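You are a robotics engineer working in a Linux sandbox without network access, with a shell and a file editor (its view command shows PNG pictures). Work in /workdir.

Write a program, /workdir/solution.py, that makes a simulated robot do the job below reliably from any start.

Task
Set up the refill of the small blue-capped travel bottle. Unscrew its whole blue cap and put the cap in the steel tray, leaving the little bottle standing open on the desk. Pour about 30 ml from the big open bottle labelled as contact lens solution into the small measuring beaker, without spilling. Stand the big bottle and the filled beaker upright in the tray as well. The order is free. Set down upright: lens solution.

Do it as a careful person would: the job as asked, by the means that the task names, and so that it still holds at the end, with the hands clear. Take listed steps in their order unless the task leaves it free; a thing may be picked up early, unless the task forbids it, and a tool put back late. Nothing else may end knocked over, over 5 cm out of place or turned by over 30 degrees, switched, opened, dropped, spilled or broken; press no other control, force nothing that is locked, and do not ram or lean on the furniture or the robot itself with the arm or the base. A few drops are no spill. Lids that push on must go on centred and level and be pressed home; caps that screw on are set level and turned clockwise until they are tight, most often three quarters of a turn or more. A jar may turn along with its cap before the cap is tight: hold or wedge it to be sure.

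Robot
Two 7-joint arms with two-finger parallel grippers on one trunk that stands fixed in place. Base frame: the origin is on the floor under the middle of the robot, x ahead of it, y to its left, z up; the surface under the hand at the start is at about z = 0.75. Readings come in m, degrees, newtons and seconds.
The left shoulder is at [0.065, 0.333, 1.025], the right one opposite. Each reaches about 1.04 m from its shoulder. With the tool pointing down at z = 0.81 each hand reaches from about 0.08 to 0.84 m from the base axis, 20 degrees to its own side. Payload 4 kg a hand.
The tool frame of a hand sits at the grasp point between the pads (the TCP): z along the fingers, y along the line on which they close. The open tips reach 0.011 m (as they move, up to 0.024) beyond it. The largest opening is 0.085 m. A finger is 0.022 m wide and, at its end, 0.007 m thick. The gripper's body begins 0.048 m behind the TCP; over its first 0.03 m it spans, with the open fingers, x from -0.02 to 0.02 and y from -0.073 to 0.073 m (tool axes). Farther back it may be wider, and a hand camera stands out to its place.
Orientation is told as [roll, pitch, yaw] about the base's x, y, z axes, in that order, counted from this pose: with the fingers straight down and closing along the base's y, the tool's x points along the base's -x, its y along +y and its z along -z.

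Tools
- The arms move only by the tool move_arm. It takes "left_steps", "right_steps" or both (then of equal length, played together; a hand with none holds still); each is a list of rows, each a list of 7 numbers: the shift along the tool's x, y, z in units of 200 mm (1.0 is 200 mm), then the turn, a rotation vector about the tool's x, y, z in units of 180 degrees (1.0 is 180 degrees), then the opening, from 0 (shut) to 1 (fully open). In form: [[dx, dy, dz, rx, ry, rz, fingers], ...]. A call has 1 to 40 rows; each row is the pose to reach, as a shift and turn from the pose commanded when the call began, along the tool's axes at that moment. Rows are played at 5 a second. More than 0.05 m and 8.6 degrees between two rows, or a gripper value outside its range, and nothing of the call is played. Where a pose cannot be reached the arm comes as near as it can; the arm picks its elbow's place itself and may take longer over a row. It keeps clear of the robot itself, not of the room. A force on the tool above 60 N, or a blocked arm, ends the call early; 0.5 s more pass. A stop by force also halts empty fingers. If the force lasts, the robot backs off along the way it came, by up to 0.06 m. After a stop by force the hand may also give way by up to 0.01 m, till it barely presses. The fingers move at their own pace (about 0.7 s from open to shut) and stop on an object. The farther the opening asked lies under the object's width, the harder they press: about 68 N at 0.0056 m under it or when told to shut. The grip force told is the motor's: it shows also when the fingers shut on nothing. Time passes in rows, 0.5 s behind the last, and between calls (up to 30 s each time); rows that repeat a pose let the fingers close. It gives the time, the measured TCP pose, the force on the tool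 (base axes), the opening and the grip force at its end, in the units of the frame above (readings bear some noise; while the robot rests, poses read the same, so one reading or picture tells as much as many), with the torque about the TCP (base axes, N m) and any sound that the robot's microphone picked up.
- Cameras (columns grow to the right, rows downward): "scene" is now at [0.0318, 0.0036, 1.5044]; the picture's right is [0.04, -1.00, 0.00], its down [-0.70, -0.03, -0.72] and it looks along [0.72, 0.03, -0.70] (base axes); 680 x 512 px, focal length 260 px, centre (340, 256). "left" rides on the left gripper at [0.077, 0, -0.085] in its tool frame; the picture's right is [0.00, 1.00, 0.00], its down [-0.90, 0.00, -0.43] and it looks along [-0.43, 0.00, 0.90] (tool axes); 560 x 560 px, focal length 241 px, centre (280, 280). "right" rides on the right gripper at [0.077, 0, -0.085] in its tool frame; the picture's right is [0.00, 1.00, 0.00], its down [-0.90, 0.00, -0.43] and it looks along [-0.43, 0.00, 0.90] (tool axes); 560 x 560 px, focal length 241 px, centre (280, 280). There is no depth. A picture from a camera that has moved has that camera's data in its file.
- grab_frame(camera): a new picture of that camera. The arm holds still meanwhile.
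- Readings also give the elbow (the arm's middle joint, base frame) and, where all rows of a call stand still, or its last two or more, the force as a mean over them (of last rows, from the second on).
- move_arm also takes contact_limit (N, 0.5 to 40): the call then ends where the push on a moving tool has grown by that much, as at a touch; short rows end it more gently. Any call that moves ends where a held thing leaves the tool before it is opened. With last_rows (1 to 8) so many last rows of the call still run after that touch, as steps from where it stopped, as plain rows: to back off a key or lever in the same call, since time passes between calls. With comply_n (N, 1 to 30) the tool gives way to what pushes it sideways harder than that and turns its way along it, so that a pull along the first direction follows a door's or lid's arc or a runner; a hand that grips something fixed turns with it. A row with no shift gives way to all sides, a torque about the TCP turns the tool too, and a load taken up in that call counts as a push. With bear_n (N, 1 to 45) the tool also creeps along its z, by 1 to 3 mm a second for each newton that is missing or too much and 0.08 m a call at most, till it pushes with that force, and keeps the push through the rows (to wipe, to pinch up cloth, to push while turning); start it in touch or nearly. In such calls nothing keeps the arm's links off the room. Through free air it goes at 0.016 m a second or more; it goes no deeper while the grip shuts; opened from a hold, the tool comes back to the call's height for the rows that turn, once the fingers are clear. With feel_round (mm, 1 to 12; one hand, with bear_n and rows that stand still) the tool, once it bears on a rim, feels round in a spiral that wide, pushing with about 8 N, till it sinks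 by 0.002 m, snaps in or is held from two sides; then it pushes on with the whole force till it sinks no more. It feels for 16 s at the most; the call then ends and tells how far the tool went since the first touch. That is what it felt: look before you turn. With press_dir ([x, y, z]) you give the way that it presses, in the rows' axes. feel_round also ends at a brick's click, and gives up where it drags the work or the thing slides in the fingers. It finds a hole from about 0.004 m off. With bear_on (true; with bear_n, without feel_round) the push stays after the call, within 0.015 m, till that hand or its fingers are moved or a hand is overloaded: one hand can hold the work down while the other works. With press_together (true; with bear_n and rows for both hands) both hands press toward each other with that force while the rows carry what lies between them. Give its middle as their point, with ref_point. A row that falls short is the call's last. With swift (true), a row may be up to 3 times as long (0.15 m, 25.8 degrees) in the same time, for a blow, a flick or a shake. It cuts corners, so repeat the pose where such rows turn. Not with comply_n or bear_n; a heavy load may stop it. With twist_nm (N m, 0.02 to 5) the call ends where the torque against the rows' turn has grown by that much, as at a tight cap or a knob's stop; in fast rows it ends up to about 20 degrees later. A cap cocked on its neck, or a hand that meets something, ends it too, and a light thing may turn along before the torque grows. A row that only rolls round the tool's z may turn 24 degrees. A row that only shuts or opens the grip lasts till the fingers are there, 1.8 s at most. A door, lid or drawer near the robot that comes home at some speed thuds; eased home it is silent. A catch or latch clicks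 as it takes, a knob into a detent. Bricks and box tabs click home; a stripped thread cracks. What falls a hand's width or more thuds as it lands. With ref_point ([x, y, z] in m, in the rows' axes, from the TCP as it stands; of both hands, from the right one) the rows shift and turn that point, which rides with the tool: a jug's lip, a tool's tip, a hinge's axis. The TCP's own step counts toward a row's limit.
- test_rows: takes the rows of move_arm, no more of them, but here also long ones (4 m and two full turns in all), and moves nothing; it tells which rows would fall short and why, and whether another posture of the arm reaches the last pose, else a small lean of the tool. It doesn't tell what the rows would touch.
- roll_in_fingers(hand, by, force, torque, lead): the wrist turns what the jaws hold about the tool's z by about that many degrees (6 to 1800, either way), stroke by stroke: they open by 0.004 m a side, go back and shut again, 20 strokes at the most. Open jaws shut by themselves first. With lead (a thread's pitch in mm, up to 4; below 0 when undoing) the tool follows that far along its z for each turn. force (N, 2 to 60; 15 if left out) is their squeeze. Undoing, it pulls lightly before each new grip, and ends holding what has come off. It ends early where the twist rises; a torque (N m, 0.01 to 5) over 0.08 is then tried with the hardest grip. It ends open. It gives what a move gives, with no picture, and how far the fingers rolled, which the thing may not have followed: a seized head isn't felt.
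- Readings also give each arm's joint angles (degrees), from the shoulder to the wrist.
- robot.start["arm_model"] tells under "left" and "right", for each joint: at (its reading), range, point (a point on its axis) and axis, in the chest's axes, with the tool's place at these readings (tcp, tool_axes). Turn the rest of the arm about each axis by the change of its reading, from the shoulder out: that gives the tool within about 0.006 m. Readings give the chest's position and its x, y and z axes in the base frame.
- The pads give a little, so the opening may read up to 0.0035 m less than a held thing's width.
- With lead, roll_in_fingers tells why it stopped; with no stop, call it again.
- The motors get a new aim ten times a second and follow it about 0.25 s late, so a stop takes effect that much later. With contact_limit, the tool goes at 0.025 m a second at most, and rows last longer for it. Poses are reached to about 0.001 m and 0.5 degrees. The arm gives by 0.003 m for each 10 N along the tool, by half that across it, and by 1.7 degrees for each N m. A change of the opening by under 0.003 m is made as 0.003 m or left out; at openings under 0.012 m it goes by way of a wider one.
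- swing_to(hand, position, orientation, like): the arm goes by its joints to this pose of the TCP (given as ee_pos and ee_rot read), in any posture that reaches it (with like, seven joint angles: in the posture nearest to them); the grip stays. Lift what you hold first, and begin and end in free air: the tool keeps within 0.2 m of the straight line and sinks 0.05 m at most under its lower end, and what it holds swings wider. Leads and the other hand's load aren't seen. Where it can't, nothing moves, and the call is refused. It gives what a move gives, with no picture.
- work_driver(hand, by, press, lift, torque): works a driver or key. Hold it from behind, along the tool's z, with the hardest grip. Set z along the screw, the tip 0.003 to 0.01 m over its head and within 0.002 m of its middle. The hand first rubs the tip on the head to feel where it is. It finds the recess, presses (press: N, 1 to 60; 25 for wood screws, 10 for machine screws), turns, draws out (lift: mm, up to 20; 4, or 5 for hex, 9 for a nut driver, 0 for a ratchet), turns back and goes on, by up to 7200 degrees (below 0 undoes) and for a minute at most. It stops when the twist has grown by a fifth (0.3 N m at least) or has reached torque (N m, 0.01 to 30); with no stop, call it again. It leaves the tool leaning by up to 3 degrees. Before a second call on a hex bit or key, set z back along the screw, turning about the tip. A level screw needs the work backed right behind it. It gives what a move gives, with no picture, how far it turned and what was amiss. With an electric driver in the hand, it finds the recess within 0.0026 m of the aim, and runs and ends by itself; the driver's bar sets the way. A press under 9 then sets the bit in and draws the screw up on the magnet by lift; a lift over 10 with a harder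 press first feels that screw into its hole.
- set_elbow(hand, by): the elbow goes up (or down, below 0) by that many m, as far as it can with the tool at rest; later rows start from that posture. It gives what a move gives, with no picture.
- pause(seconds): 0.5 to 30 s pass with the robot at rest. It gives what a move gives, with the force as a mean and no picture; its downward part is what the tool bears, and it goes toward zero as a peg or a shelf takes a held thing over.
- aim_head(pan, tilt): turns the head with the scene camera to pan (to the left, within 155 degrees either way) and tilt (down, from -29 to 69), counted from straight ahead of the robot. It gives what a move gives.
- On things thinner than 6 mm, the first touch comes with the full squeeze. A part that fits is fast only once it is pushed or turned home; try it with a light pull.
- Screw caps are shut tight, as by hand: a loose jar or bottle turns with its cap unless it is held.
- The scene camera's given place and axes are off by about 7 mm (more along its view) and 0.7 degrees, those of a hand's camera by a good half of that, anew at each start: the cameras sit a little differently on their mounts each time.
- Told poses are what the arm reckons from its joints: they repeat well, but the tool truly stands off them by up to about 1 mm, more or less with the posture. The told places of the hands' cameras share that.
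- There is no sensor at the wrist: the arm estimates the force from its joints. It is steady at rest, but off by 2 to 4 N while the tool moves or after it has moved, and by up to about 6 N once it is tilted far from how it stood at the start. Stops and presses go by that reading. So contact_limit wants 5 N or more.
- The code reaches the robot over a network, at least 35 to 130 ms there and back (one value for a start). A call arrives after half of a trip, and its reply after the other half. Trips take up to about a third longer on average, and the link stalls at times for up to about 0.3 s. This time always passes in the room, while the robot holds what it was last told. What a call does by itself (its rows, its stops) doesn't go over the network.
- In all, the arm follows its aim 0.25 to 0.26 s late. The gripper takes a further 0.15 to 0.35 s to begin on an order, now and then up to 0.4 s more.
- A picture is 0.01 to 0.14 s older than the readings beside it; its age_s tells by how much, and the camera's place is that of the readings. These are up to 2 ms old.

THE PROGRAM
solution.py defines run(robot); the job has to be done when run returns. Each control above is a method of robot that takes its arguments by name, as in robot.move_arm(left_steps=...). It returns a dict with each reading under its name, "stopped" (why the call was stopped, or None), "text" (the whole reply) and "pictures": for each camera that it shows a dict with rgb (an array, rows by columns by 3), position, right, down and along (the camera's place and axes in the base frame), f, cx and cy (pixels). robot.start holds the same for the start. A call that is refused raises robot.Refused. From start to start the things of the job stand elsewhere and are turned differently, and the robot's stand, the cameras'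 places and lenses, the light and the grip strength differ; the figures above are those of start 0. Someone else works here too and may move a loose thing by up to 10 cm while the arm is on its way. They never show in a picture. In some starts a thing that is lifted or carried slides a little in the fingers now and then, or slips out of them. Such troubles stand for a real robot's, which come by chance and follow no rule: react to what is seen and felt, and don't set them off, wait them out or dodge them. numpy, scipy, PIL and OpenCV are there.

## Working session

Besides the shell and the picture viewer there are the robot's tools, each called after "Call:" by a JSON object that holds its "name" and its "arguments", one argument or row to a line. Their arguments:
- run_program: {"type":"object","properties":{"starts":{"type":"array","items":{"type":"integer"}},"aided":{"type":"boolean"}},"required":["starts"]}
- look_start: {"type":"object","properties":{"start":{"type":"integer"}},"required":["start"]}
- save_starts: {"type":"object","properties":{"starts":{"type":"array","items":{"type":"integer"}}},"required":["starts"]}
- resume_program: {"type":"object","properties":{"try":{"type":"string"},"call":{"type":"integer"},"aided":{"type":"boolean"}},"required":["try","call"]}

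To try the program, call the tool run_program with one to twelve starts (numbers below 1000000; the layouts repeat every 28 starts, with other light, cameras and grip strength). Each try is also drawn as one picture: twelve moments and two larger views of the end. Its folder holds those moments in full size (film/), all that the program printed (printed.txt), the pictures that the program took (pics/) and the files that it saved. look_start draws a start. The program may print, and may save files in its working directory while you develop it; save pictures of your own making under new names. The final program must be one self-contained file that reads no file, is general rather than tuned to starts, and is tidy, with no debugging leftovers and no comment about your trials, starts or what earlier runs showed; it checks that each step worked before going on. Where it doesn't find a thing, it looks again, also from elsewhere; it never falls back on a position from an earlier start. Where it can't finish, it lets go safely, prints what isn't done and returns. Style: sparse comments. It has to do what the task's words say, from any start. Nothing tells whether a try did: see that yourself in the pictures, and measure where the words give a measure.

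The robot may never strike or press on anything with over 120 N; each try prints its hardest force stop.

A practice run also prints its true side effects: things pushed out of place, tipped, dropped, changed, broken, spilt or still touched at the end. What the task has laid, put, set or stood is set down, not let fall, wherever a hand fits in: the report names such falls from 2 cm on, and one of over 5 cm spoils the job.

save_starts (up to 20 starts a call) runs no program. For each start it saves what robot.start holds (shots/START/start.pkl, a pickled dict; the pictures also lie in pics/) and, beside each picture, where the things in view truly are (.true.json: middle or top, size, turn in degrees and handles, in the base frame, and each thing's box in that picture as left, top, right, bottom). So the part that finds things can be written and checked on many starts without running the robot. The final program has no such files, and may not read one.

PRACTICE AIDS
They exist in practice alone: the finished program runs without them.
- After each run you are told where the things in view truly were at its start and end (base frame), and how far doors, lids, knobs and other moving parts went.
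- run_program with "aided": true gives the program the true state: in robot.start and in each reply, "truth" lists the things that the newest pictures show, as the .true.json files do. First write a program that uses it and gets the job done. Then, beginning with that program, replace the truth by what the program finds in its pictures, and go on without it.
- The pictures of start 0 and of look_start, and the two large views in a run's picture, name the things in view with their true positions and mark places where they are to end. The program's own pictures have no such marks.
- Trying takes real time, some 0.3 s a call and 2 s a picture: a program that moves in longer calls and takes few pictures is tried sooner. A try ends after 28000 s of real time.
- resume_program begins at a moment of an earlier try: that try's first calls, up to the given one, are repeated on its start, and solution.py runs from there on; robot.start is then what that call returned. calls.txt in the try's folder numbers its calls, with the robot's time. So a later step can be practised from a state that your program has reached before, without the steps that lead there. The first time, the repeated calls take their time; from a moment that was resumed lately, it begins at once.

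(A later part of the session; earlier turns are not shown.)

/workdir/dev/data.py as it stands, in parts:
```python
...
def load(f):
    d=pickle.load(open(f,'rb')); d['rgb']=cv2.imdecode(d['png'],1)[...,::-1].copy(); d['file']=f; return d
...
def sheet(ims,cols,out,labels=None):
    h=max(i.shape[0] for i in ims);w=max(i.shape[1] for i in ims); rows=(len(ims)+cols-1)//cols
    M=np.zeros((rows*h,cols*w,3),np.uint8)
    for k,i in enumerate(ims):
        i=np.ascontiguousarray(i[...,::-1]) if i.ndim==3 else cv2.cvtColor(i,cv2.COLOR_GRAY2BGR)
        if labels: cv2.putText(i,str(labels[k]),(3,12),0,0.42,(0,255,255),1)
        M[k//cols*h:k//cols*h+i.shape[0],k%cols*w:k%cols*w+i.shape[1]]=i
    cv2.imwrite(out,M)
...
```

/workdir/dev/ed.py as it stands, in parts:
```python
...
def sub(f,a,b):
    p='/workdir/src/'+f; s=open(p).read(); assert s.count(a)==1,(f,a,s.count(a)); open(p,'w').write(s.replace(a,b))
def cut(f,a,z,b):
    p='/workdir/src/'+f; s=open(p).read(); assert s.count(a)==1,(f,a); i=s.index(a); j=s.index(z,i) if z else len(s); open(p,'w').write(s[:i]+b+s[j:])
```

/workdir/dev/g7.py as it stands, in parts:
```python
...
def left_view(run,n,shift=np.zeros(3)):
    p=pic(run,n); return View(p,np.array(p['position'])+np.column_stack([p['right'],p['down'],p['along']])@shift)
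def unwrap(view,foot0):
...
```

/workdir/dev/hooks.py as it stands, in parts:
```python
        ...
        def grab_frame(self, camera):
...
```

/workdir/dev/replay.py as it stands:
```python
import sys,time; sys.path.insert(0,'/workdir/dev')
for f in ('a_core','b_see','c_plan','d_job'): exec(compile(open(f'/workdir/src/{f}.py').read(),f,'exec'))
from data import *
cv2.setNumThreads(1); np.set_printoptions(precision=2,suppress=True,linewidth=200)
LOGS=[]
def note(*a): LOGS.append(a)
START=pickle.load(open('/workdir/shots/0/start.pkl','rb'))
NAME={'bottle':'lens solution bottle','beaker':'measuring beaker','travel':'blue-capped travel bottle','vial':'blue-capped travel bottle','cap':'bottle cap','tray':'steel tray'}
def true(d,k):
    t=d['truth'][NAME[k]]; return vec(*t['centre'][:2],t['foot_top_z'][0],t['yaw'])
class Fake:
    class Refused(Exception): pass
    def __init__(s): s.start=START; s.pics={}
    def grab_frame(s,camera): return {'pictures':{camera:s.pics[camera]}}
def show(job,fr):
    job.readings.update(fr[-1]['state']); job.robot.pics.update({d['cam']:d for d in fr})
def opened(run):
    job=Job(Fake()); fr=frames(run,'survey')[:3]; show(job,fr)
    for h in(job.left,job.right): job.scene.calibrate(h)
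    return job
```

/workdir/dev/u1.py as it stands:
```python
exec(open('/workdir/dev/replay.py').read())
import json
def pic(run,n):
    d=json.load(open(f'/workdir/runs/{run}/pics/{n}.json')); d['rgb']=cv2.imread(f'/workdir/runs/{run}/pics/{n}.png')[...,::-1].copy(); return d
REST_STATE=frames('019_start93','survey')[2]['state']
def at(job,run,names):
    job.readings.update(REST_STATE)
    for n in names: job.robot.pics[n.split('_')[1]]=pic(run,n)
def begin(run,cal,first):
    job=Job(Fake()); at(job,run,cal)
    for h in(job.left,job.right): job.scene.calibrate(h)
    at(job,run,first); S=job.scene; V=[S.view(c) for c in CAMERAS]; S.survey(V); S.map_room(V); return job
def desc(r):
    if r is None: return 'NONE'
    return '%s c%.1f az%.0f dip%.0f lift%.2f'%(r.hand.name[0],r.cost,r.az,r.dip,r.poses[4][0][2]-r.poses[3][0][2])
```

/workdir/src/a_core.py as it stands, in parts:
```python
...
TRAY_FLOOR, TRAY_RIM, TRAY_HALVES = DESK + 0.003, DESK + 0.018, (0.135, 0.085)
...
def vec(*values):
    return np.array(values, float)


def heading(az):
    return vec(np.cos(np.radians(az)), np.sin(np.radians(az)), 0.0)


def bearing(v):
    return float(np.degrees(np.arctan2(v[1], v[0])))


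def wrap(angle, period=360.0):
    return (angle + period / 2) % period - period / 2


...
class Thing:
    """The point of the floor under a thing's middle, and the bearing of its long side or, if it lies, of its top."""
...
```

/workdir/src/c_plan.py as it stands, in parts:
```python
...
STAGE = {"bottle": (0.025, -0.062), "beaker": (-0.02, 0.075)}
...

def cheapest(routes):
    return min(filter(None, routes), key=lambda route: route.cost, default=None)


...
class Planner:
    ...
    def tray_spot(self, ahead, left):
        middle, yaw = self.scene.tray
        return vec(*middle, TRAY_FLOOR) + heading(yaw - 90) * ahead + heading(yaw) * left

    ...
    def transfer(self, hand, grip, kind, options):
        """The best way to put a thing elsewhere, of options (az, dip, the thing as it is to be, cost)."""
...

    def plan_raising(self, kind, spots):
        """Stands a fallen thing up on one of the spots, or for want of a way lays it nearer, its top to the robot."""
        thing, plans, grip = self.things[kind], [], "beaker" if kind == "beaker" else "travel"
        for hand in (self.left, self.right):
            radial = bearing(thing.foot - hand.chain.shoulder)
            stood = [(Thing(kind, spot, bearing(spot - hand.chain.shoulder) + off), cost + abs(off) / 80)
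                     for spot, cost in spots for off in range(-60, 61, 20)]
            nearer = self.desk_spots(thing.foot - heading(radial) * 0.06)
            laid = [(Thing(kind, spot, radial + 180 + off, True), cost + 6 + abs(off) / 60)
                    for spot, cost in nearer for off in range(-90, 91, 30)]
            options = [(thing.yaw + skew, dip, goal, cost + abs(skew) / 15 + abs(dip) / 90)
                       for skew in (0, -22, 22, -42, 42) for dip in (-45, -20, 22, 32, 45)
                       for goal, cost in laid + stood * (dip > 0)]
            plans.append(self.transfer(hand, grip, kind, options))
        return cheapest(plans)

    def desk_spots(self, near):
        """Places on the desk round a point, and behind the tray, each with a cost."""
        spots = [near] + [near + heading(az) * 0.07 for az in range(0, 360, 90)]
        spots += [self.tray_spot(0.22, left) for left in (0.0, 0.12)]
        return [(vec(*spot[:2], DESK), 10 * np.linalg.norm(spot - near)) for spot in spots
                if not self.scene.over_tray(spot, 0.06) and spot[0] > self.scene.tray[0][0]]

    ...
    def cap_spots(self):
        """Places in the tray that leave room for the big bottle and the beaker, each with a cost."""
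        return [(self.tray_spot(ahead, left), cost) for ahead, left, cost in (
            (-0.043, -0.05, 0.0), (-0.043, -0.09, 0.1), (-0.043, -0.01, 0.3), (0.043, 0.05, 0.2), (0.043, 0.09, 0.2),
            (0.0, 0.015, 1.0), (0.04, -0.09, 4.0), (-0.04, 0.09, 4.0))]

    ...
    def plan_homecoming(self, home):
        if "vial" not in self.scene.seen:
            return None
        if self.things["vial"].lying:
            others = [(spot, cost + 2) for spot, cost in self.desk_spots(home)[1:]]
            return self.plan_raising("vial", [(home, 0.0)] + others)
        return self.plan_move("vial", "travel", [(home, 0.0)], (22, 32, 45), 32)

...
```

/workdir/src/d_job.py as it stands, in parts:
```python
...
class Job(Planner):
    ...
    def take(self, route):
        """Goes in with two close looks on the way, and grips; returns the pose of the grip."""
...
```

View /workdir/v/a.png

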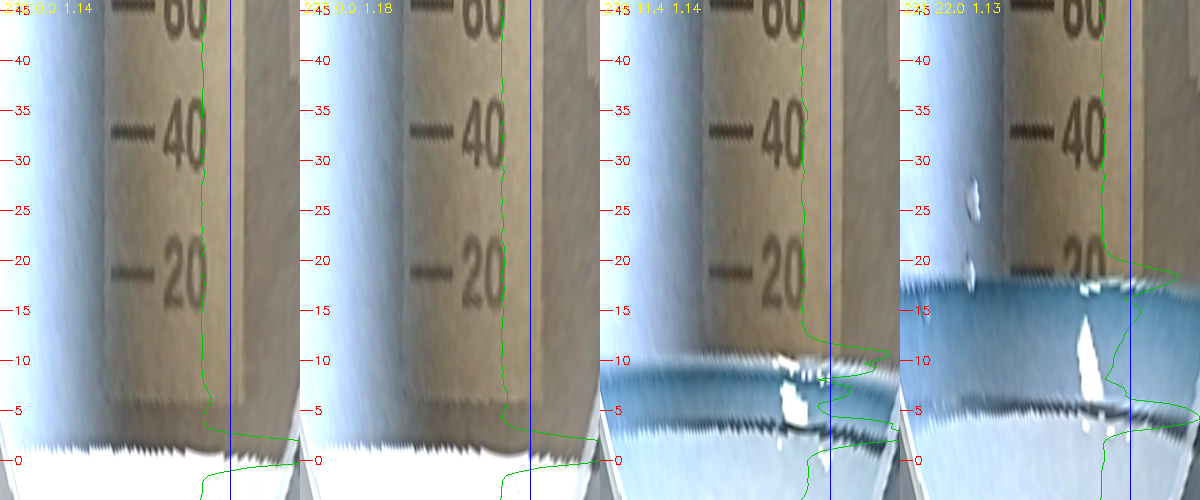

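```bash
cd /workdir/dev && cat > g8.py <<'E'
from g7 import *
import glob,re
def readings(run):
    L=[l.split() for l in open(f'/workdir/runs/{run}/calls.txt')]
    t=[0]+[float(l[1]) for l in L]; dur=[t[i+1]-t[i] for i in range(len(L))]
    grabs=[i for i,l in enumerate(L) if l[3]=='grab_frame']
    names=sorted(f.split('/')[-1][:-4] for f in glob.glob(f'/workdir/runs/{run}/pics/*.png'))[3:]
    out=[]
    for i,n in zip(grabs,names):
        if n.endswith('left'):
            p=json.load(open(f'/workdir/runs/{run}/pics/{n}.json'))
            if abs(p['right'][2])>0.6: out.append((n,dur[i-1]))
    return out
FOOT={113:(.502,.134),114:(.46,.018),115:(.502,.129),116:(.55,.155),117:(.449,-.025),118:(.447,.099),119:(.443,.114),120:(.451,-.022),121:(.448,.112),122:(.548,-.018),123:(.499,-.103),131:(.547,.034)}
ims=[];lab=[]
for s,f in FOOT.items():
    run=f'026_start{s}'; R=[r for r in readings(run)]; row=[]; last=None
    for n,d in R:
        if d<3.9: continue
        im,ml,sc=unwrap(left_view(run,n),vec(*f,TRAY_FLOOR)); row.append('%.1fs:%.1f'%(d,ml)); last=im
    print(s,row); ims.append(last); lab.append(f'{s} {ml:.1f}')
sheet(ims,6,'/workdir/v/a.png',lab)
E
python3 g8.py
```

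```text
113 ['4.4s:0.4', '5.7s:0.4', '5.9s:0.0', '6.0s:4.6', '6.0s:13.5', '6.5s:23.2', '5.9s:30.1']
114 ['4.2s:0.0', '5.6s:0.0', '6.0s:0.0', '6.0s:0.0', '6.6s:0.0', '6.6s:12.9', '6.5s:30.6']
115 ['4.5s:0.0', '5.6s:0.0', '6.1s:0.0', '6.0s:11.4', '6.0s:22.0', '5.6s:34.7']
116 ['4.2s:0.0', '5.7s:0.0', '5.7s:0.0', '5.8s:6.1', '6.0s:10.3', '6.4s:19.7', '6.5s:30.1']
117 ['4.1s:0.0', '5.5s:0.0', '6.0s:0.0', '6.1s:0.0', '6.4s:11.4', '6.6s:23.2', '6.0s:31.8']
118 ['4.4s:0.0', '5.4s:0.0', '6.0s:0.0', '5.7s:3.0', '6.0s:15.6', '6.4s:26.6', '5.3s:31.8']
119 ['4.2s:0.0', '5.6s:0.0', '6.1s:0.0', '5.9s:0.0', '6.5s:0.0', '6.4s:2.5', '6.4s:12.4', '6.8s:12.9', '6.6s:22.0', '6.3s:27.8', '5.7s:32.4']
120 ['4.4s:0.0', '5.6s:0.0', '6.1s:0.0', '6.1s:6.1', '6.1s:17.1', '6.2s:28.9']
121 ['4.2s:0.4', '5.6s:0.9', '6.1s:0.9', '6.0s:0.9', '6.5s:6.7', '6.5s:15.0', '6.4s:24.9', '5.4s:29.5']
122 ['4.4s:0.0', '5.6s:0.0', '6.1s:0.0', '6.1s:4.1', '5.8s:3.5', '6.5s:7.7', '6.1s:7.7', '6.6s:13.5', '6.8s:24.3', '5.6s:31.2']
123 ['4.4s:0.0', '5.5s:0.0', '6.0s:0.0', '5.9s:0.0', '6.5s:0.0', '6.1s:7.7', '6.4s:17.6', '6.2s:25.5', '5.3s:28.9']
131 ['4.6s:0.0', '5.7s:0.0', '6.0s:0.0', '6.0s:0.0', '6.3s:0.0', '6.5s:5.1', '6.5s:15.6', '6.9s:26.0', '5.6s:29.5']
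```

View /workdir/v/a.png

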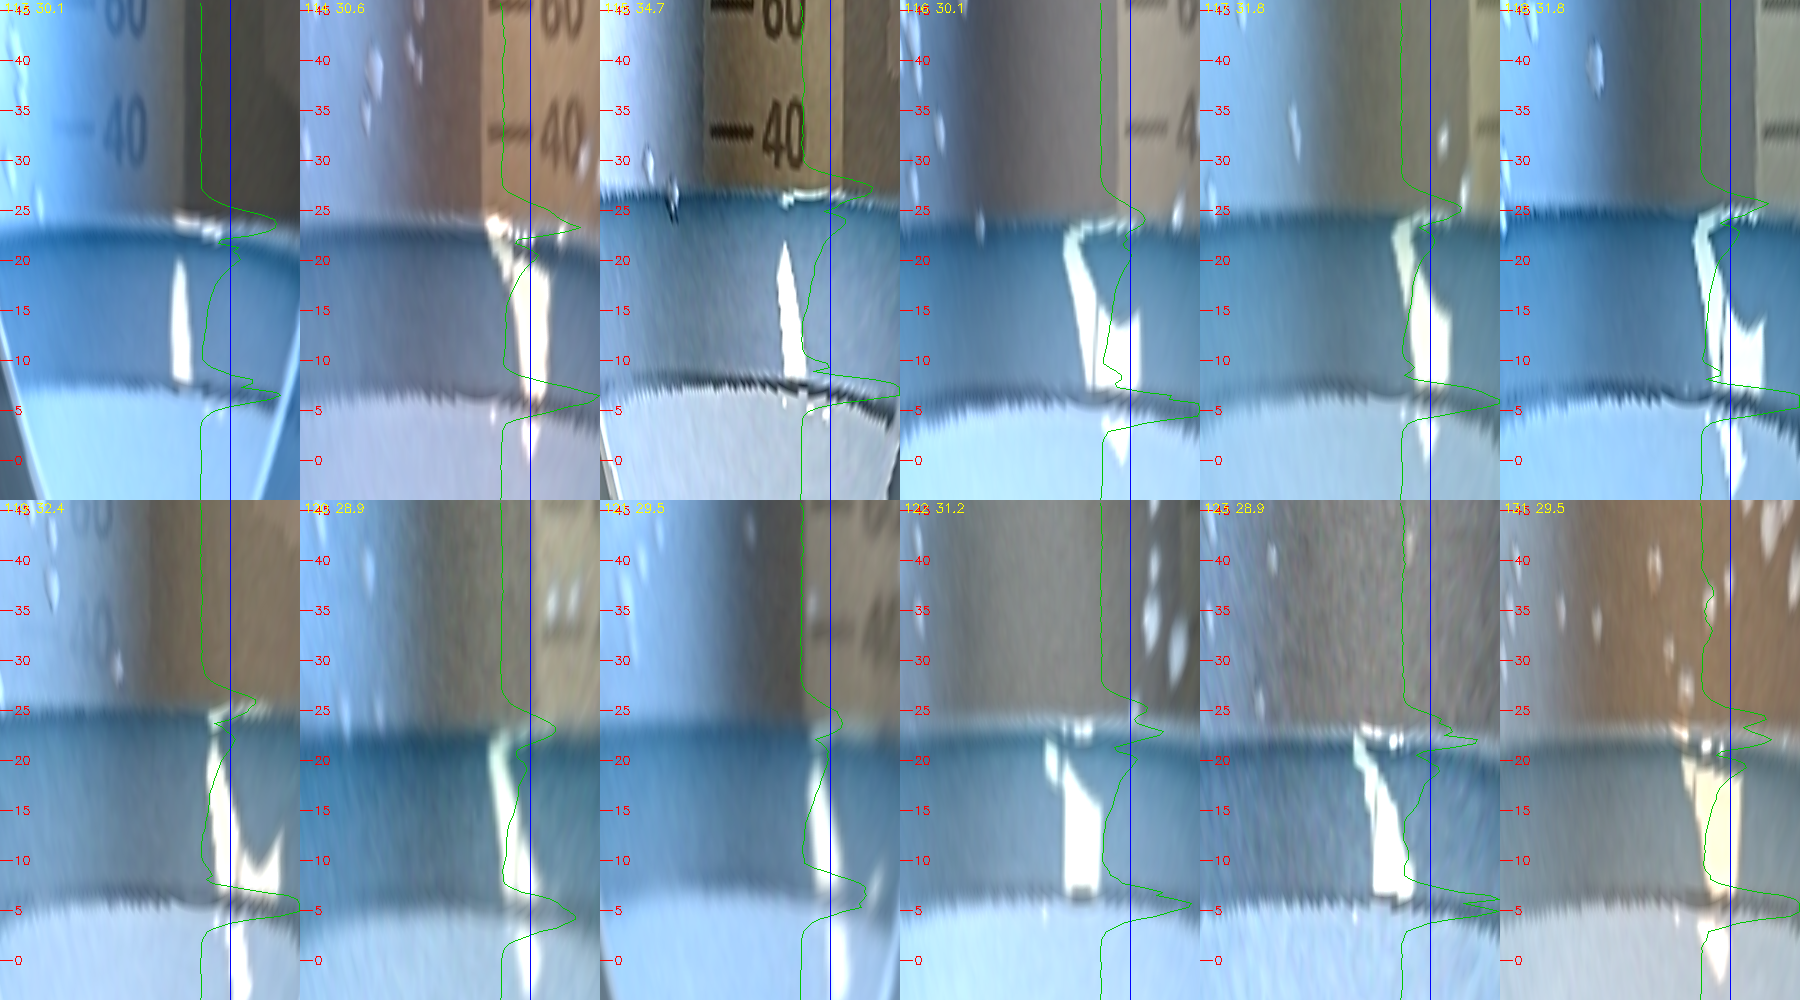

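```bash
cd /workdir && cat > solution.py <<'E'
def run(robot):
    for k in range(6):
        r = robot.grab_frame(camera="left")
        t = [t for t in r.get("truth") or [] if "travel" in t["name"]]
        print({k: v for k, v in (t[0] if t else {}).items() if k != "box"})
        r = robot.pause(seconds=0.5)
        print(r["time_s"], r["left_ee_pos"], r["left_finger_gap"], r["left_finger_force"], r["stopped"])
E
```

```text
(no output)
```

Call:
{"name": "resume_program", "arguments": {
  "try": "026_start118",
  "call": 94,
  "aided": true
}}

```text
start 118: the program ran to its end; ended at 194 s after 12 calls; force stops 0; side effects: travel is still touched; picture: runs/030_start118/film.png
truly, at the start (base frame, m): blue-capped travel bottle middle [0.829, 0.116, 0.79], turned -80.0 degrees; steel tray top [0.47, 0.02, 0.753], turned -92.0 degrees; lens solution bottle middle [0.791, -0.06, 0.856], turned -59.0 degrees; measuring beaker middle [0.647, 0.324, 0.781], turned 89.0 degrees; steel tray middle [0.47, 0.02, 0.759], turned -90.0 degrees; blue flip lid middle [0.829, 0.116, 0.837], turned to -0.0 degrees (shut 0.0, open 150.0); funnel middle [0.65, 0.529, 0.781], turned -50.0 degrees; bottle cap middle [0.829, 0.116, 0.824], turned -80.0 degrees
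truly, at the end (base frame, m): blue-capped travel bottle middle [0.828, 0.116, 0.798], turned -81.0 degrees; steel tray top [0.47, 0.02, 0.753], turned -92.0 degrees; lens solution bottle middle [0.791, -0.06, 0.856], turned -59.0 degrees; measuring beaker middle [0.647, 0.324, 0.781], turned 89.0 degrees; pump head middle [0.799, -0.095, 0.764], slid to -0.0 (shut 0.0, open 0.013); screw pump middle [0.78, -0.227, 0.767], turned 172.0 degrees; steel tray middle [0.47, 0.02, 0.759], turned -90.0 degrees; blue flip lid middle [0.43, -0.061, 0.776], turned to -0.0 degrees (shut 0.0, open 150.0)
truly, parts that move: blue flip lid turns from 0 (shut) to 150 (open) degrees: -0 at the start, -0 to -0 on the way, -0 at the end; pump head slides from 0 (shut) to 13 (open) mm: -0 at the start, -0 to -0 on the way, -0 at the end
{'name': 'blue-capped travel bottle', 'centre': [0.828, 0.116, 0.798], 'size': [0.028, 0.028, 0.08], 'yaw': -80.0, 'tilt': 0, 'foot_top_z': [0.757, 0.838]}
188.0 [0.8193, 0.1188, 0.7942] 0.0281 66.7 None
{'name': 'blue-capped travel bottle', 'centre': [0.828, 0.116, 0.798], 'size': [0.028, 0.028, 0.08], 'yaw': -81.0, 'tilt': 0, 'foot_top_z': [0.758, 0.839]}
189.2 [0.8192, 0.1189, 0.794] 0.0281 67.0 None
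{'name': 'blue-capped travel bottle', 'centre': [0.828, 0.116, 0.798], 'size': [0.028, 0.028, 0.08], 'yaw': -81.0, 'tilt': 0, 'foot_top_z': [0.758, 0.839]}
190.3 [0.8192, 0.1188, 0.7941] 0.0281 66.3 None
{'name': 'blue-capped travel bottle', 'centre': [0.828, 0.116, 0.798], 'size': [0.028, 0.028, 0.08], 'yaw': -81.0, 'tilt': 0, 'foot_top_z': [0.758, 0.839]}
191.4 [0.8192, 0.1188, 0.7941] 0.0281 66.8 None
{'name': 'blue-capped travel bottle', 'centre': [0.828, 0.116, 0.798], 'size': [0.028, 0.028, 0.08], 'yaw': -81.0, 'tilt': 0, 'foot_top_z': [0.758, 0.839]}
192.6 [0.8192, 0.1188, 0.7941] 0.0281 66.5 None
{'name': 'blue-capped travel bottle', 'centre': [0.828, 0.116, 0.798], 'size': [0.028, 0.028, 0.08], 'yaw': -81.0, 'tilt': 0, 'foot_top_z': [0.758, 0.839]}
193.7 [0.8192, 0.1188, 0.7941] 0.0281 66.6 None
```

Call:
{"name": "resume_program", "arguments": {
  "try": "026_start118",
  "call": 93,
  "aided": true
}}

```text
start 118: the program ran to its end; ended at 192 s after 12 calls; force stops 0; side effects: travel is still touched; picture: runs/031_start118/film.png
truly, at the start (base frame, m): blue-capped travel bottle middle [0.829, 0.116, 0.79], turned -80.0 degrees; steel tray top [0.47, 0.02, 0.753], turned -92.0 degrees; lens solution bottle middle [0.791, -0.06, 0.856], turned -59.0 degrees; measuring beaker middle [0.647, 0.324, 0.781], turned 89.0 degrees; steel tray middle [0.47, 0.02, 0.759], turned -90.0 degrees; blue flip lid middle [0.829, 0.116, 0.837], turned to -0.0 degrees (shut 0.0, open 150.0); funnel middle [0.65, 0.529, 0.781], turned -50.0 degrees; bottle cap middle [0.829, 0.116, 0.824], turned -80.0 degrees
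truly, at the end (base frame, m): blue-capped travel bottle middle [0.827, 0.116, 0.838], turned -81.0 degrees; steel tray top [0.47, 0.02, 0.753], turned -92.0 degrees; lens solution bottle middle [0.791, -0.06, 0.856], turned -59.0 degrees; measuring beaker middle [0.647, 0.324, 0.781], turned 89.0 degrees; pump head middle [0.799, -0.095, 0.764], slid to -0.0 (shut 0.0, open 0.013); screw pump middle [0.78, -0.227, 0.767], turned 172.0 degrees; steel tray middle [0.47, 0.02, 0.759], turned -90.0 degrees; blue flip lid middle [0.43, -0.061, 0.776], turned to -0.0 degrees (shut 0.0, open 150.0)
truly, parts that move: blue flip lid turns from 0 (shut) to 150 (open) degrees: -0 at the start, -0 to -0 on the way, -0 at the end; pump head slides from 0 (shut) to 13 (open) mm: -0 at the start, -0 to -0 on the way, -0 at the end
{'name': 'blue-capped travel bottle', 'centre': [0.828, 0.116, 0.838], 'size': [0.028, 0.028, 0.08], 'yaw': -80.0, 'tilt': 0, 'foot_top_z': [0.798, 0.878]}
185.9 [0.8182, 0.1185, 0.8335] 0.0281 66.6 None
{'name': 'blue-capped travel bottle', 'centre': [0.827, 0.116, 0.838], 'size': [0.028, 0.028, 0.08], 'yaw': -81.0, 'tilt': 0, 'foot_top_z': [0.797, 0.878]}
187.0 [0.8182, 0.1185, 0.8335] 0.0281 67.1 None
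{'name': 'blue-capped travel bottle', 'centre': [0.827, 0.116, 0.838], 'size': [0.028, 0.028, 0.08], 'yaw': -81.0, 'tilt': 0, 'foot_top_z': [0.797, 0.878]}
188.2 [0.8182, 0.1185, 0.8335] 0.0281 67.1 None
{'name': 'blue-capped travel bottle', 'centre': [0.827, 0.116, 0.838], 'size': [0.028, 0.028, 0.08], 'yaw': -81.0, 'tilt': 0, 'foot_top_z': [0.797, 0.878]}
189.3 [0.8182, 0.1185, 0.8335] 0.0281 66.7 None
{'name': 'blue-capped travel bottle', 'centre': [0.827, 0.116, 0.838], 'size': [0.028, 0.028, 0.08], 'yaw': -81.0, 'tilt': 0, 'foot_top_z': [0.797, 0.878]}
190.4 [0.8182, 0.1185, 0.8335] 0.0281 66.4 None
{'name': 'blue-capped travel bottle', 'centre': [0.827, 0.116, 0.838], 'size': [0.028, 0.028, 0.08], 'yaw': -81.0, 'tilt': 0, 'foot_top_z': [0.797, 0.878]}
191.6 [0.8182, 0.1185, 0.8335] 0.0281 66.9 None
```

Call:
{"name": "resume_program", "arguments": {
  "try": "026_start118",
  "call": 94
}}

```text
start 118: the program ran to its end; ended at 194 s after 12 calls; force stops 0; side effects: travel is still touched; picture: runs/032_start118/film.png
truly, at the start (base frame, m): blue-capped travel bottle middle [0.829, 0.116, 0.79], turned -80.0 degrees; steel tray top [0.47, 0.02, 0.753], turned -92.0 degrees; lens solution bottle middle [0.791, -0.06, 0.856], turned -59.0 degrees; measuring beaker middle [0.647, 0.324, 0.781], turned 89.0 degrees; steel tray middle [0.47, 0.02, 0.759], turned -90.0 degrees; blue flip lid middle [0.829, 0.116, 0.837], turned to -0.0 degrees (shut 0.0, open 150.0); funnel middle [0.65, 0.529, 0.781], turned -50.0 degrees; bottle cap middle [0.829, 0.116, 0.824], turned -80.0 degrees
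truly, at the end (base frame, m): blue-capped travel bottle middle [0.828, 0.116, 0.798], turned -81.0 degrees; steel tray top [0.47, 0.02, 0.753], turned -92.0 degrees; lens solution bottle middle [0.791, -0.06, 0.856], turned -59.0 degrees; measuring beaker middle [0.647, 0.324, 0.781], turned 89.0 degrees; pump head middle [0.799, -0.095, 0.764], slid to -0.0 (shut 0.0, open 0.013); screw pump middle [0.78, -0.227, 0.767], turned 172.0 degrees; steel tray middle [0.47, 0.02, 0.759], turned -90.0 degrees; blue flip lid middle [0.43, -0.061, 0.776], turned to -0.0 degrees (shut 0.0, open 150.0)
truly, parts that move: blue flip lid turns from 0 (shut) to 150 (open) degrees: -0 at the start, -0 to -0 on the way, -0 at the end; pump head slides from 0 (shut) to 13 (open) mm: -0 at the start, -0 to -0 on the way, -0 at the end
{}
188.0 [0.8193, 0.1188, 0.7942] 0.0281 66.7 None
{}
189.2 [0.8192, 0.1189, 0.794] 0.0281 67.0 None
{}
190.3 [0.8192, 0.1188, 0.7941] 0.0281 66.3 None
{}
191.4 [0.8192, 0.1188, 0.7941] 0.0281 66.8 None
{}
192.6 [0.8192, 0.1189, 0.7941] 0.0281 66.5 None
{}
193.8 [0.8192, 0.1188, 0.7941] 0.0281 66.6 None
```

Call:
{"name": "resume_program", "arguments": {
  "try": "026_start118",
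  "call": 93
}}

```text
start 118: the program ran to its end; ended at 192 s after 12 calls; force stops 0; side effects: travel is still touched; picture: runs/033_start118/film.png
truly, at the start (base frame, m): blue-capped travel bottle middle [0.829, 0.116, 0.79], turned -80.0 degrees; steel tray top [0.47, 0.02, 0.753], turned -92.0 degrees; lens solution bottle middle [0.791, -0.06, 0.856], turned -59.0 degrees; measuring beaker middle [0.647, 0.324, 0.781], turned 89.0 degrees; steel tray middle [0.47, 0.02, 0.759], turned -90.0 degrees; blue flip lid middle [0.829, 0.116, 0.837], turned to -0.0 degrees (shut 0.0, open 150.0); funnel middle [0.65, 0.529, 0.781], turned -50.0 degrees; bottle cap middle [0.829, 0.116, 0.824], turned -80.0 degrees
truly, at the end (base frame, m): blue-capped travel bottle middle [0.827, 0.116, 0.838], turned -81.0 degrees; steel tray top [0.47, 0.02, 0.753], turned -92.0 degrees; lens solution bottle middle [0.791, -0.06, 0.856], turned -59.0 degrees; measuring beaker middle [0.647, 0.324, 0.781], turned 89.0 degrees; pump head middle [0.799, -0.095, 0.764], slid to -0.0 (shut 0.0, open 0.013); screw pump middle [0.78, -0.227, 0.767], turned 172.0 degrees; steel tray middle [0.47, 0.02, 0.759], turned -90.0 degrees; blue flip lid middle [0.43, -0.061, 0.776], turned to -0.0 degrees (shut 0.0, open 150.0)
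truly, parts that move: blue flip lid turns from 0 (shut) to 150 (open) degrees: -0 at the start, -0 to -0 on the way, -0 at the end; pump head slides from 0 (shut) to 13 (open) mm: -0 at the start, -0 to -0 on the way, -0 at the end
{}
185.8 [0.8182, 0.1185, 0.8335] 0.0281 66.6 None
{}
187.0 [0.8182, 0.1185, 0.8335] 0.0281 67.1 None
{}
188.1 [0.8182, 0.1185, 0.8335] 0.0281 67.1 None
{}
189.3 [0.8182, 0.1185, 0.8335] 0.0281 66.7 None
{}
190.4 [0.8182, 0.1185, 0.8335] 0.0281 66.4 None
{}
191.6 [0.8182, 0.1185, 0.8335] 0.0281 66.9 None
```

```bash
cd /workdir/dev && cat r3.py; echo ------; cat drop.py; echo ------; cat lay.py; echo -----; cat ed.py; cat data.py
```

```text
exec(open('/workdir/dev/replay.py').read())
def desc(r):
    if r is None: return 'NONE'
    return '%s c%.1f az%.0f dip%.0f lift%.2f'%(r.hand.name[0],r.cost,r.az,r.dip,r.poses[4][0][2]-r.poses[3][0][2])
for r in sys.argv[1:]:
    job=opened(r); S=job.scene; V=[S.view(c) for c in CAMERAS]; S.survey(V); S.map_room(V); t0=time.time(); out=[]
    for k in range(7):
        st=job.next_step()
        if not st: break
        route,what,do=st; job.tries[what]+=1; out.append(route.kind+' '+desc(route)+(' WALLS' if S.relief is S.walls else ''))
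        if do==job.put: job.things[route.kind]=route.goal
        elif do==job.pour: job.poured=30
        else:
            job.home=job.things['travel'].foot; S.kinds[-1:]=['vial','cap']; job.things['vial']=Thing('vial',job.things.pop('travel').foot); job.things['cap']=Thing('cap',job.cap_spots()[0][0]); S.seen=set(S.kinds); job.cap_is_laid=True
    print(r[9:],' | '.join(out),[s[0] for s in job.steps_left()] or '','%.0fs'%(time.time()-t0),flush=True)
------

# dev only: lets the cap fall at some moment
HEIGHTS = {0: 0.012, 1: 0.018, 2: 0.025, 3: 0.035, 4: 0.05, 5: None, 6: 0.015, 7: None}
_move, _steps, _down = Hand.move, Job.steps_left, Job.set_down
def slip(hand):
    hand.fingers(0.034); hand.robot.pause(seconds=0.5); DEV['dropped'] = True
    return hand
def move(self, poses, stride=0.03, twist=6.0, linger=0, **o):
    if self.name == 'right' and stride == 0.003 and not DEV.get('dropped') and DEV['h']:
        if _move(self, [backed(poses[0], DEV['h'] - 0.06)], 0.003, contact_limit=7): return 'stuck'
        slip(self); _move(self, poses, 0.01); self.fingers(0.0); note('DROPPED', DEV['h']); return 'left the tool'
    if self.name == 'right' and self.hold and self.hold.thing.kind == 'cap' and not DEV.get('dropped'):
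        _move(self, between(self.pose, poses[1], 0.03, 8)[:2]); slip(self); self.fingers(0.0); note('DROPPED carry'); return 'left the tool'
    return _move(self, poses, stride, twist, linger, **o)
Hand.move = move
Job.steps_left = lambda s: [x for x in _steps(s) if 'cap' in x[0] or 'little' in x[0] or 'travel' in x[0]]
_run = run
def run(robot):
    y = [t for t in robot.start['truth'] if t['name'] == 'steel tray' and 'centre' in t][0]['centre'][1]
    DEV['h'] = HEIGHTS[int(np.argmin(np.abs(np.array([0.112, 0.058, -0.05, 0.052, 0.079, -0.1, 0.02, 0.033]) - y)))]
    _run(robot)
------

# dev only: lays things on their side and has them stood up again; falls back on the truth
import traceback
TN = {'beaker': 'measuring beaker', 'travel': 'blue-capped travel bottle', 'vial': 'blue-capped travel bottle'}
def lay(job, kind, rng):
    thing, grip = job.things[kind], 'beaker' if kind == 'beaker' else 'travel'
    for _ in range(8):
        t = job.scene.tray[0]
        spot = vec(t[0] + rng.uniform(0.14, 0.36), t[1] + rng.uniform(-0.08, 0.22), DESK)
        if rng.random() < 0.2: spot = job.tray_spot(rng.uniform(-.02, .02), rng.uniform(-.07, .07))
        yaw = rng.uniform(0, 360); plans = []
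        for hand in (job.left, job.right):
            radial = bearing(thing.foot - hand.chain.shoulder)
            plans.append(job.transfer(hand, grip, kind, [(radial + off, dip, Thing(kind, spot, yaw, True), abs(off) / 80) for off in range(-48, 49, 24) for dip in (22, 32, 45)]))
        route = cheapest(plans)
        if route and route.cost < 6: break
    else: return None
    note('LAY', kind, spot, yaw); job.put(route); DEV['laid'] = yaw
    job.things[kind] = Thing(kind, spot + [*rng.normal(size=2) * 0.035, 0]); job.scene.doubted.add(kind)
    return route.goal
def run(robot):
    job = Job(robot); rng = np.random.default_rng(int(robot.start['left_ee_pos'][0] * 1e4))
    job.rest(); job.readings.update(robot.aim_head(pan=0, tilt=47))
    for hand in (job.left, job.right): job.scene.calibrate(hand)
    job.survey(); places = DESK_PLACES
    globals()['DESK_PLACES'] = ()
    def attempt(do, route):
        try: do(route)
        except (Trouble, robot.Refused) as t: note('TROUBLE', t); print('Trouble', t); job.let_go()
    for kind in ORDER:
        if kind == 'uncap':
            route = job.plan_cap()
            if route: attempt(job.uncap, route)
            job.survey(); continue
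        if not job.scene.stands(kind): continue
        try: goal = lay(job, kind, rng)
        except Trouble as t: note('TROUBLE', t); job.let_go(); job.survey(); continue
        if not goal: continue
        job.survey()
        t = DEV['truth'][TN[kind]]; th = job.things[kind]
        note('RESULT', kind, kind in job.scene.seen, th.lying, th.foot[:2] - t['centre'][:2], wrap(th.yaw - goal.yaw), t)
        pickle.dump(dict(kind=kind, n=DEV['n'], yaw=goal.yaw, truth=t), open('lay%03d.pkl' % DEV['n'], 'wb'))
        if t['tilt'] > 60 and (not th.lying or np.linalg.norm(th.foot[:2] - t['centre'][:2]) > 0.015 or abs(wrap(th.yaw - goal.yaw)) > 30):
            job.things[kind] = Thing(kind, (*t['centre'][:2], goal.foot[2]), goal.yaw, True)
        job.scene.seen.add(kind)
        for _ in range(3):
            if kind not in job.scene.seen or not job.things[kind].lying: break
            route = job.plan_homecoming(job.home) if kind == 'vial' else job.plan_raising(kind, job.desk_spots(job.things[kind].foot))
            if not route: note('NOPLAN'); break
            note('RAISE', route.hand.name, route.cost, route.az, route.dip, route.goal.foot, route.goal.lying)
            attempt(job.put, route); job.survey()
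            note('AFTER', DEV['truth'][TN[kind]], job.things[kind].foot, job.things[kind].lying)
ORDER = ['travel', 'uncap', 'vial', 'vial', 'beaker']
-----
A,B,C,D='a_core.py','b_see.py','c_plan.py','d_job.py'
def sub(f,a,b):
    p='/workdir/src/'+f; s=open(p).read(); assert s.count(a)==1,(f,a,s.count(a)); open(p,'w').write(s.replace(a,b))
def cut(f,a,z,b):
    p='/workdir/src/'+f; s=open(p).read(); assert s.count(a)==1,(f,a); i=s.index(a); j=s.index(z,i) if z else len(s); open(p,'w').write(s[:i]+b+s[j:])
import pickle,glob,cv2,numpy as np,sys,os
def load(f):
    d=pickle.load(open(f,'rb')); d['rgb']=cv2.imdecode(d['png'],1)[...,::-1].copy(); d['file']=f; return d
def frames(run,tag='',cam=None):
    out=[]
    for f in sorted(glob.glob(f'/workdir/runs/{run}/d[0-9]*.pkl')):
        d=pickle.load(open(f,'rb'))
        if d['tag'].startswith(tag) and cam in (None,d['cam']): d['rgb']=cv2.imdecode(d['png'],1)[...,::-1].copy(); d['file']=f; out.append(d)
    return out
def proj(p,X):
    D=np.asarray(X)-p['position']; w=D@p['along']
    return np.stack([p['cx']+p['f']*(D@p['right'])/w, p['cy']+p['f']*(D@p['down'])/w],-1)
def sheet(ims,cols,out,labels=None):
    h=max(i.shape[0] for i in ims);w=max(i.shape[1] for i in ims); rows=(len(ims)+cols-1)//cols
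    M=np.zeros((rows*h,cols*w,3),np.uint8)
    for k,i in enumerate(ims):
        i=np.ascontiguousarray(i[...,::-1]) if i.ndim==3 else cv2.cvtColor(i,cv2.COLOR_GRAY2BGR)
        if labels: cv2.putText(i,str(labels[k]),(3,12),0,0.42,(0,255,255),1)
        M[k//cols*h:k//cols*h+i.shape[0],k%cols*w:k%cols*w+i.shape[1]]=i
    cv2.imwrite(out,M)
def crop(d,X,half,size):
    "square crop round the point X, half in metres"
    u,v=proj(d,X); r=half*d['f']/((np.asarray(X)-d['position'])@d['along']); k=size/(2*r)
    M=np.array([[k,0,size/2-k*(u-.5)-.5],[0,k,size/2-k*(v-.5)-.5]])
    return cv2.warpAffine(d['rgb'],M,(size,size),flags=cv2.INTER_CUBIC)
if __name__=='__main__':
    fr=frames(sys.argv[1],sys.argv[2]); sc=float(sys.argv[4]) if len(sys.argv)>4 else 1
    if len(sys.argv)>5: fr=eval('fr['+sys.argv[5]+']')
    sheet([cv2.resize(d['rgb'],None,fx=sc,fy=sc,interpolation=cv2.INTER_AREA) for d in fr],int(sys.argv[3]),'/workdir/v/a.png',[d['file'][-8:-4]+' '+d['tag'] for d in fr])
def runs(pat): return [os.path.basename(p) for p in sorted(glob.glob('/workdir/runs/'+pat))]
```

```bash
cd /workdir/dev && cat > m1.py <<'E'
from u1 import *
import glob
def first(run):
    ns=sorted(f.split('/')[-1][:-4] for f in glob.glob(f'/workdir/runs/{run}/pics/*.png'))[3:8]
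    return begin(run,ns[:2],ns[2:])
def uncapped(run,staged):
    job=first(run); S=job.scene
    job.home=job.things['travel'].foot; S.kinds[-1:]=['vial','cap']; job.things['vial']=Thing('vial',job.things.pop('travel').foot); job.things['cap']=Thing('cap',job.cap_spots()[0][0]); S.seen=set(S.kinds); job.cap_is_laid=True
    if staged:
        job.things['bottle']=Thing('bottle',job.tray_spot(*STAGE['bottle']),90); job.things['beaker']=Thing('beaker',job.tray_spot(*STAGE['beaker']))
    return job
if __name__=='__main__':
  for run in sys.argv[1:]:
    job=uncapped(run,True); print(run,job.home,job.scene.tray)
    for yaw in range(0,360,45):
        job.things['vial']=Thing('vial',job.home+heading(yaw)*0.04,yaw,True); out=[]; t0=time.time()
        for k in range(5):
            r=job.plan_homecoming(job.home)
            if not r: out.append('NONE'); break
            out.append(desc(r)+' ->%s %s %.0f'%(r.goal.foot[:2],'lie' if r.goal.lying else 'STAND',r.goal.yaw%360)); job.things['vial']=r.goal
            if not r.goal.lying and np.linalg.norm(r.goal.foot-job.home)<.03: break
        print(' ',yaw,' | '.join(out),'%.0fs'%(time.time()-t0),flush=True)
E
(python3 m1.py 026_start118 026_start115 > /tmp/a.txt & python3 m1.py 026_start116 026_start122 > /tmp/b.txt; wait); cat /tmp/a.txt /tmp/b.txt
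```

```text
026_start118 [0.82 0.12 0.75] (array([0.47, 0.02]), np.float64(89.52567698003932))
  0 NONE 22s
  45 NONE 19s
  90 l c2.9 az112 dip45 lift0.05 ->[0.82 0.12] STAND 344 21s
  135 l c1.3 az135 dip22 lift0.05 ->[0.82 0.12] STAND 344 30s
  180 l c1.1 az180 dip22 lift0.05 ->[0.82 0.12] STAND 344 30s
  225 r c1.5 az225 dip45 lift0.05 ->[0.82 0.12] STAND 31 32s
  270 r c3.7 az248 dip45 lift0.05 ->[0.82 0.12] STAND 51 35s
  315 NONE 28s
026_start115 [0.88 0.15 0.75] (array([0.52, 0.05]), np.float64(89.40932088428416))
  0 NONE 22s
  45 NONE 18s
  90 l c4.2 az132 dip45 lift0.05 ->[0.88 0.15] STAND 347 20s
  135 l c1.4 az135 dip32 lift0.05 ->[0.88 0.15] STAND 347 28s
  180 l c1.3 az180 dip32 lift0.05 ->[0.88 0.15] STAND 347 24s
  225 l c2.9 az203 dip32 lift0.05 ->[0.88 0.15] STAND 347 27s
  270 NONE 17s
  315 NONE 16s
026_start116 [0.93 0.18 0.75] (array([0.57, 0.08]), np.float64(89.94772638332205))
  0 NONE 14s
  45 NONE 12s
  90 l c7.2 az132 dip45 lift0.05 ->[0.93 0.18] STAND 330 12s
  135 l c4.7 az135 dip45 lift0.08 ->[0.93 0.18] STAND 350 13s
  180 l c5.0 az202 dip45 lift0.05 ->[0.93 0.18] STAND 350 12s
  225 l c4.6 az203 dip45 lift0.05 ->[0.93 0.18] STAND 350 16s
  270 NONE 11s
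  315 NONE 12s
026_start122 [0.92 0.   0.75] (array([ 0.57, -0.09]), np.float64(90.50235957703555))
  0 NONE 13s
  45 NONE 13s
  90 l c5.8 az132 dip45 lift0.05 ->[0.92 0.  ] STAND 319 16s
  135 l c1.7 az135 dip45 lift0.05 ->[0.92 0.  ] STAND 339 18s
  180 l c1.4 az180 dip45 lift0.05 ->[0.92 0.  ] STAND 339 19s
  225 r c1.8 az225 dip45 lift0.05 ->[0.92 0.  ] STAND 21 22s
  270 r c8.9 az228 dip45 lift0.05 ->[0.92 0.  ] STAND 41 19s
  315 NONE 16s
```

```bash
cd /workdir/dev && python3 - <<'E'
from ed import *
cut(C,'    def plan_raising(self, kind, spots):','    def desk_spots(self, near):','''    def plan_raising(self, kind, spots):
        """Stands a fallen thing up on one of the spots, or for want of a way lays it where it is easier to take."""
        thing, plans, grip = self.things[kind], [], "beaker" if kind == "beaker" else "travel"
        laid = [Thing(kind, spot, yaw, True) for spot, _ in self.desk_spots(self.tray_spot(0.24, 0.06))
                for yaw in range(0, 360, 30)]
        gains = [awkwardness(thing) - awkwardness(goal) for goal in laid]
        laid = [(goal, 12 - gain) for goal, gain in zip(laid, gains) if gain > 0.7]
        for hand in (self.left, self.right):
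            stood = [(Thing(kind, spot, bearing(spot - hand.chain.shoulder) + off), cost + abs(off) / 80)
                     for spot, cost in spots for off in range(-60, 61, 20)]
            options = [(thing.yaw + skew, dip, goal, cost + abs(skew) / 15 + abs(dip) / 90)
                       for skew in (0, -22, 22, -42, 42) for dip in (-50, -30, 0, 22, 32, 45)
                       for goal, cost in laid + stood * (dip > 0)]
            plans.append(self.transfer(hand, grip, kind, options))
        return cheapest(plans)

''')
sub(C,'def cheapest(routes):','''def awkwardness(lying):
    """A thing that lies is the harder to stand up the farther off it is and the more its top points away."""
    return 10 * lying.foot[0] + abs(wrap(lying.yaw - 180)) / 45


def cheapest(routes):''')
E
(python3 m1.py 026_start118 026_start115 > /tmp/a.txt & python3 m1.py 026_start116 026_start122 > /tmp/b.txt; wait); cat /tmp/a.txt /tmp/b.txt
```

```text
Still running in the background as job /tmp/bash_jobs.1000/509d7dc85a68 (pid 10688).
```

```bash
cat /tmp/a.txt /tmp/b.txt
```

```text
026_start118 [0.82 0.12 0.75] (array([0.47, 0.02]), np.float64(89.52567698003932))
  0 l c8.9 az0 dip-30 lift0.05 ->[0.64 0.08] lie 270 | r c1.5 az270 dip45 lift0.05 ->[0.82 0.12] STAND 31 73s
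  45 r c10.0 az45 dip-50 lift0.05 ->[0.64 0.08] lie 90 | l c1.3 az90 dip22 lift0.05 ->[0.82 0.12] STAND 344 69s
  90 l c2.9 az112 dip45 lift0.05 ->[0.82 0.12] STAND 344 39s
  135 l c1.3 az135 dip22 lift0.05 ->[0.82 0.12] STAND 344 25s
  180 l c1.1 az180 dip22 lift0.05 ->[0.82 0.12] STAND 344 21s
  225 r c1.5 az225 dip45 lift0.05 ->[0.82 0.12] STAND 31 24s
  270 r c3.7 az248 dip45 lift0.05 ->[0.82 0.12] STAND 51 35s
  315 l c9.9 az315 dip-30 lift0.05 ->[0.64 0.08] lie 270 | r c1.5 az270 dip45 lift0.05 ->[0.82 0.12] STAND 31 61s
026_start115 [0.88 0.15 0.75] (array([0.52, 0.05]), np.float64(89.40932088428416))
  0 l c9.3 az0 dip-50 lift0.05 ->[0.69 0.11] lie 270 | r c3.0 az270 dip32 lift0.05 ->[0.88 0.15] STAND 51 49s
  45 l c11.9 az23 dip-50 lift0.05 ->[0.69 0.11] lie 270 | r c3.0 az270 dip32 lift0.05 ->[0.88 0.15] STAND 51 39s
  90 l c4.2 az132 dip45 lift0.05 ->[0.88 0.15] STAND 347 18s
  135 l c1.4 az135 dip32 lift0.05 ->[0.88 0.15] STAND 347 13s
  180 l c1.3 az180 dip32 lift0.05 ->[0.88 0.15] STAND 347 9s
  225 l c2.9 az203 dip32 lift0.05 ->[0.88 0.15] STAND 347 14s
  270 l c14.0 az312 dip-50 lift0.05 ->[0.69 0.11] lie 270 | r c3.0 az270 dip32 lift0.05 ->[0.88 0.15] STAND 51 29s
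  315 l c9.9 az315 dip-50 lift0.05 ->[0.69 0.11] lie 270 | r c3.0 az270 dip32 lift0.05 ->[0.88 0.15] STAND 51 36s
026_start116 [0.93 0.18 0.75] (array([0.57, 0.08]), np.float64(89.94772638332205))
  0 l c9.7 az0 dip-50 lift0.05 ->[0.74 0.14] lie 300 | r c8.5 az258 dip45 lift0.05 ->[0.79 0.08] STAND 50 | l c1.7 az-31 dip32 lift0.05 ->[0.93 0.18] STAND 329 48s
  45 l c13.5 az23 dip-50 lift0.05 ->[0.74 0.14] lie 300 | r c8.5 az258 dip45 lift0.05 ->[0.79 0.08] STAND 50 | l c1.7 az-31 dip32 lift0.05 ->[0.93 0.18] STAND 329 45s
  90 l c7.2 az132 dip45 lift0.05 ->[0.93 0.18] STAND 330 19s
  135 l c4.7 az135 dip45 lift0.08 ->[0.93 0.18] STAND 350 15s
  180 l c5.0 az202 dip45 lift0.05 ->[0.93 0.18] STAND 350 14s
  225 l c4.6 az203 dip45 lift0.05 ->[0.93 0.18] STAND 350 17s
  270 l c15.4 az312 dip-50 lift0.05 ->[0.74 0.14] lie 270 | r c8.9 az248 dip32 lift0.05 ->[0.79 0.2 ] STAND 16 | l c1.6 az-35 dip22 lift0.05 ->[0.93 0.18] STAND 325 32s
  315 l c10.8 az315 dip-50 lift0.05 ->[0.74 0.14] lie 270 | r c8.9 az248 dip32 lift0.05 ->[0.79 0.2 ] STAND 16 | l c1.6 az-35 dip22 lift0.05 ->[0.93 0.18] STAND 325 41s
026_start122 [0.92 0.   0.75] (array([ 0.57, -0.09]), np.float64(90.50235957703555))
  0 l c11.6 az-22 dip-50 lift0.05 ->[ 0.74 -0.03] lie 300 | r c4.4 az258 dip32 lift0.05 ->[0.92 0.  ] STAND 1 40s
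  45 r c14.5 az23 dip-50 lift0.05 ->[ 0.88 -0.03] lie 60 | r c12.2 az60 dip-50 lift0.05 ->[ 0.74 -0.03] lie 90 | l c2.8 az112 dip32 lift0.05 ->[0.92 0.  ] STAND 339 52s
  90 l c5.8 az132 dip45 lift0.05 ->[0.92 0.  ] STAND 319 16s
  135 l c1.7 az135 dip45 lift0.05 ->[0.92 0.  ] STAND 339 18s
  180 l c1.4 az180 dip45 lift0.05 ->[0.92 0.  ] STAND 339 13s
  225 r c1.8 az225 dip45 lift0.05 ->[0.92 0.  ] STAND 21 14s
  270 r c8.9 az228 dip45 lift0.05 ->[0.92 0.  ] STAND 41 20s
  315 l c12.6 az337 dip-50 lift0.05 ->[ 0.74 -0.03] lie 300 | r c4.4 az258 dip32 lift0.05 ->[0.92 0.  ] STAND 1 30s
```

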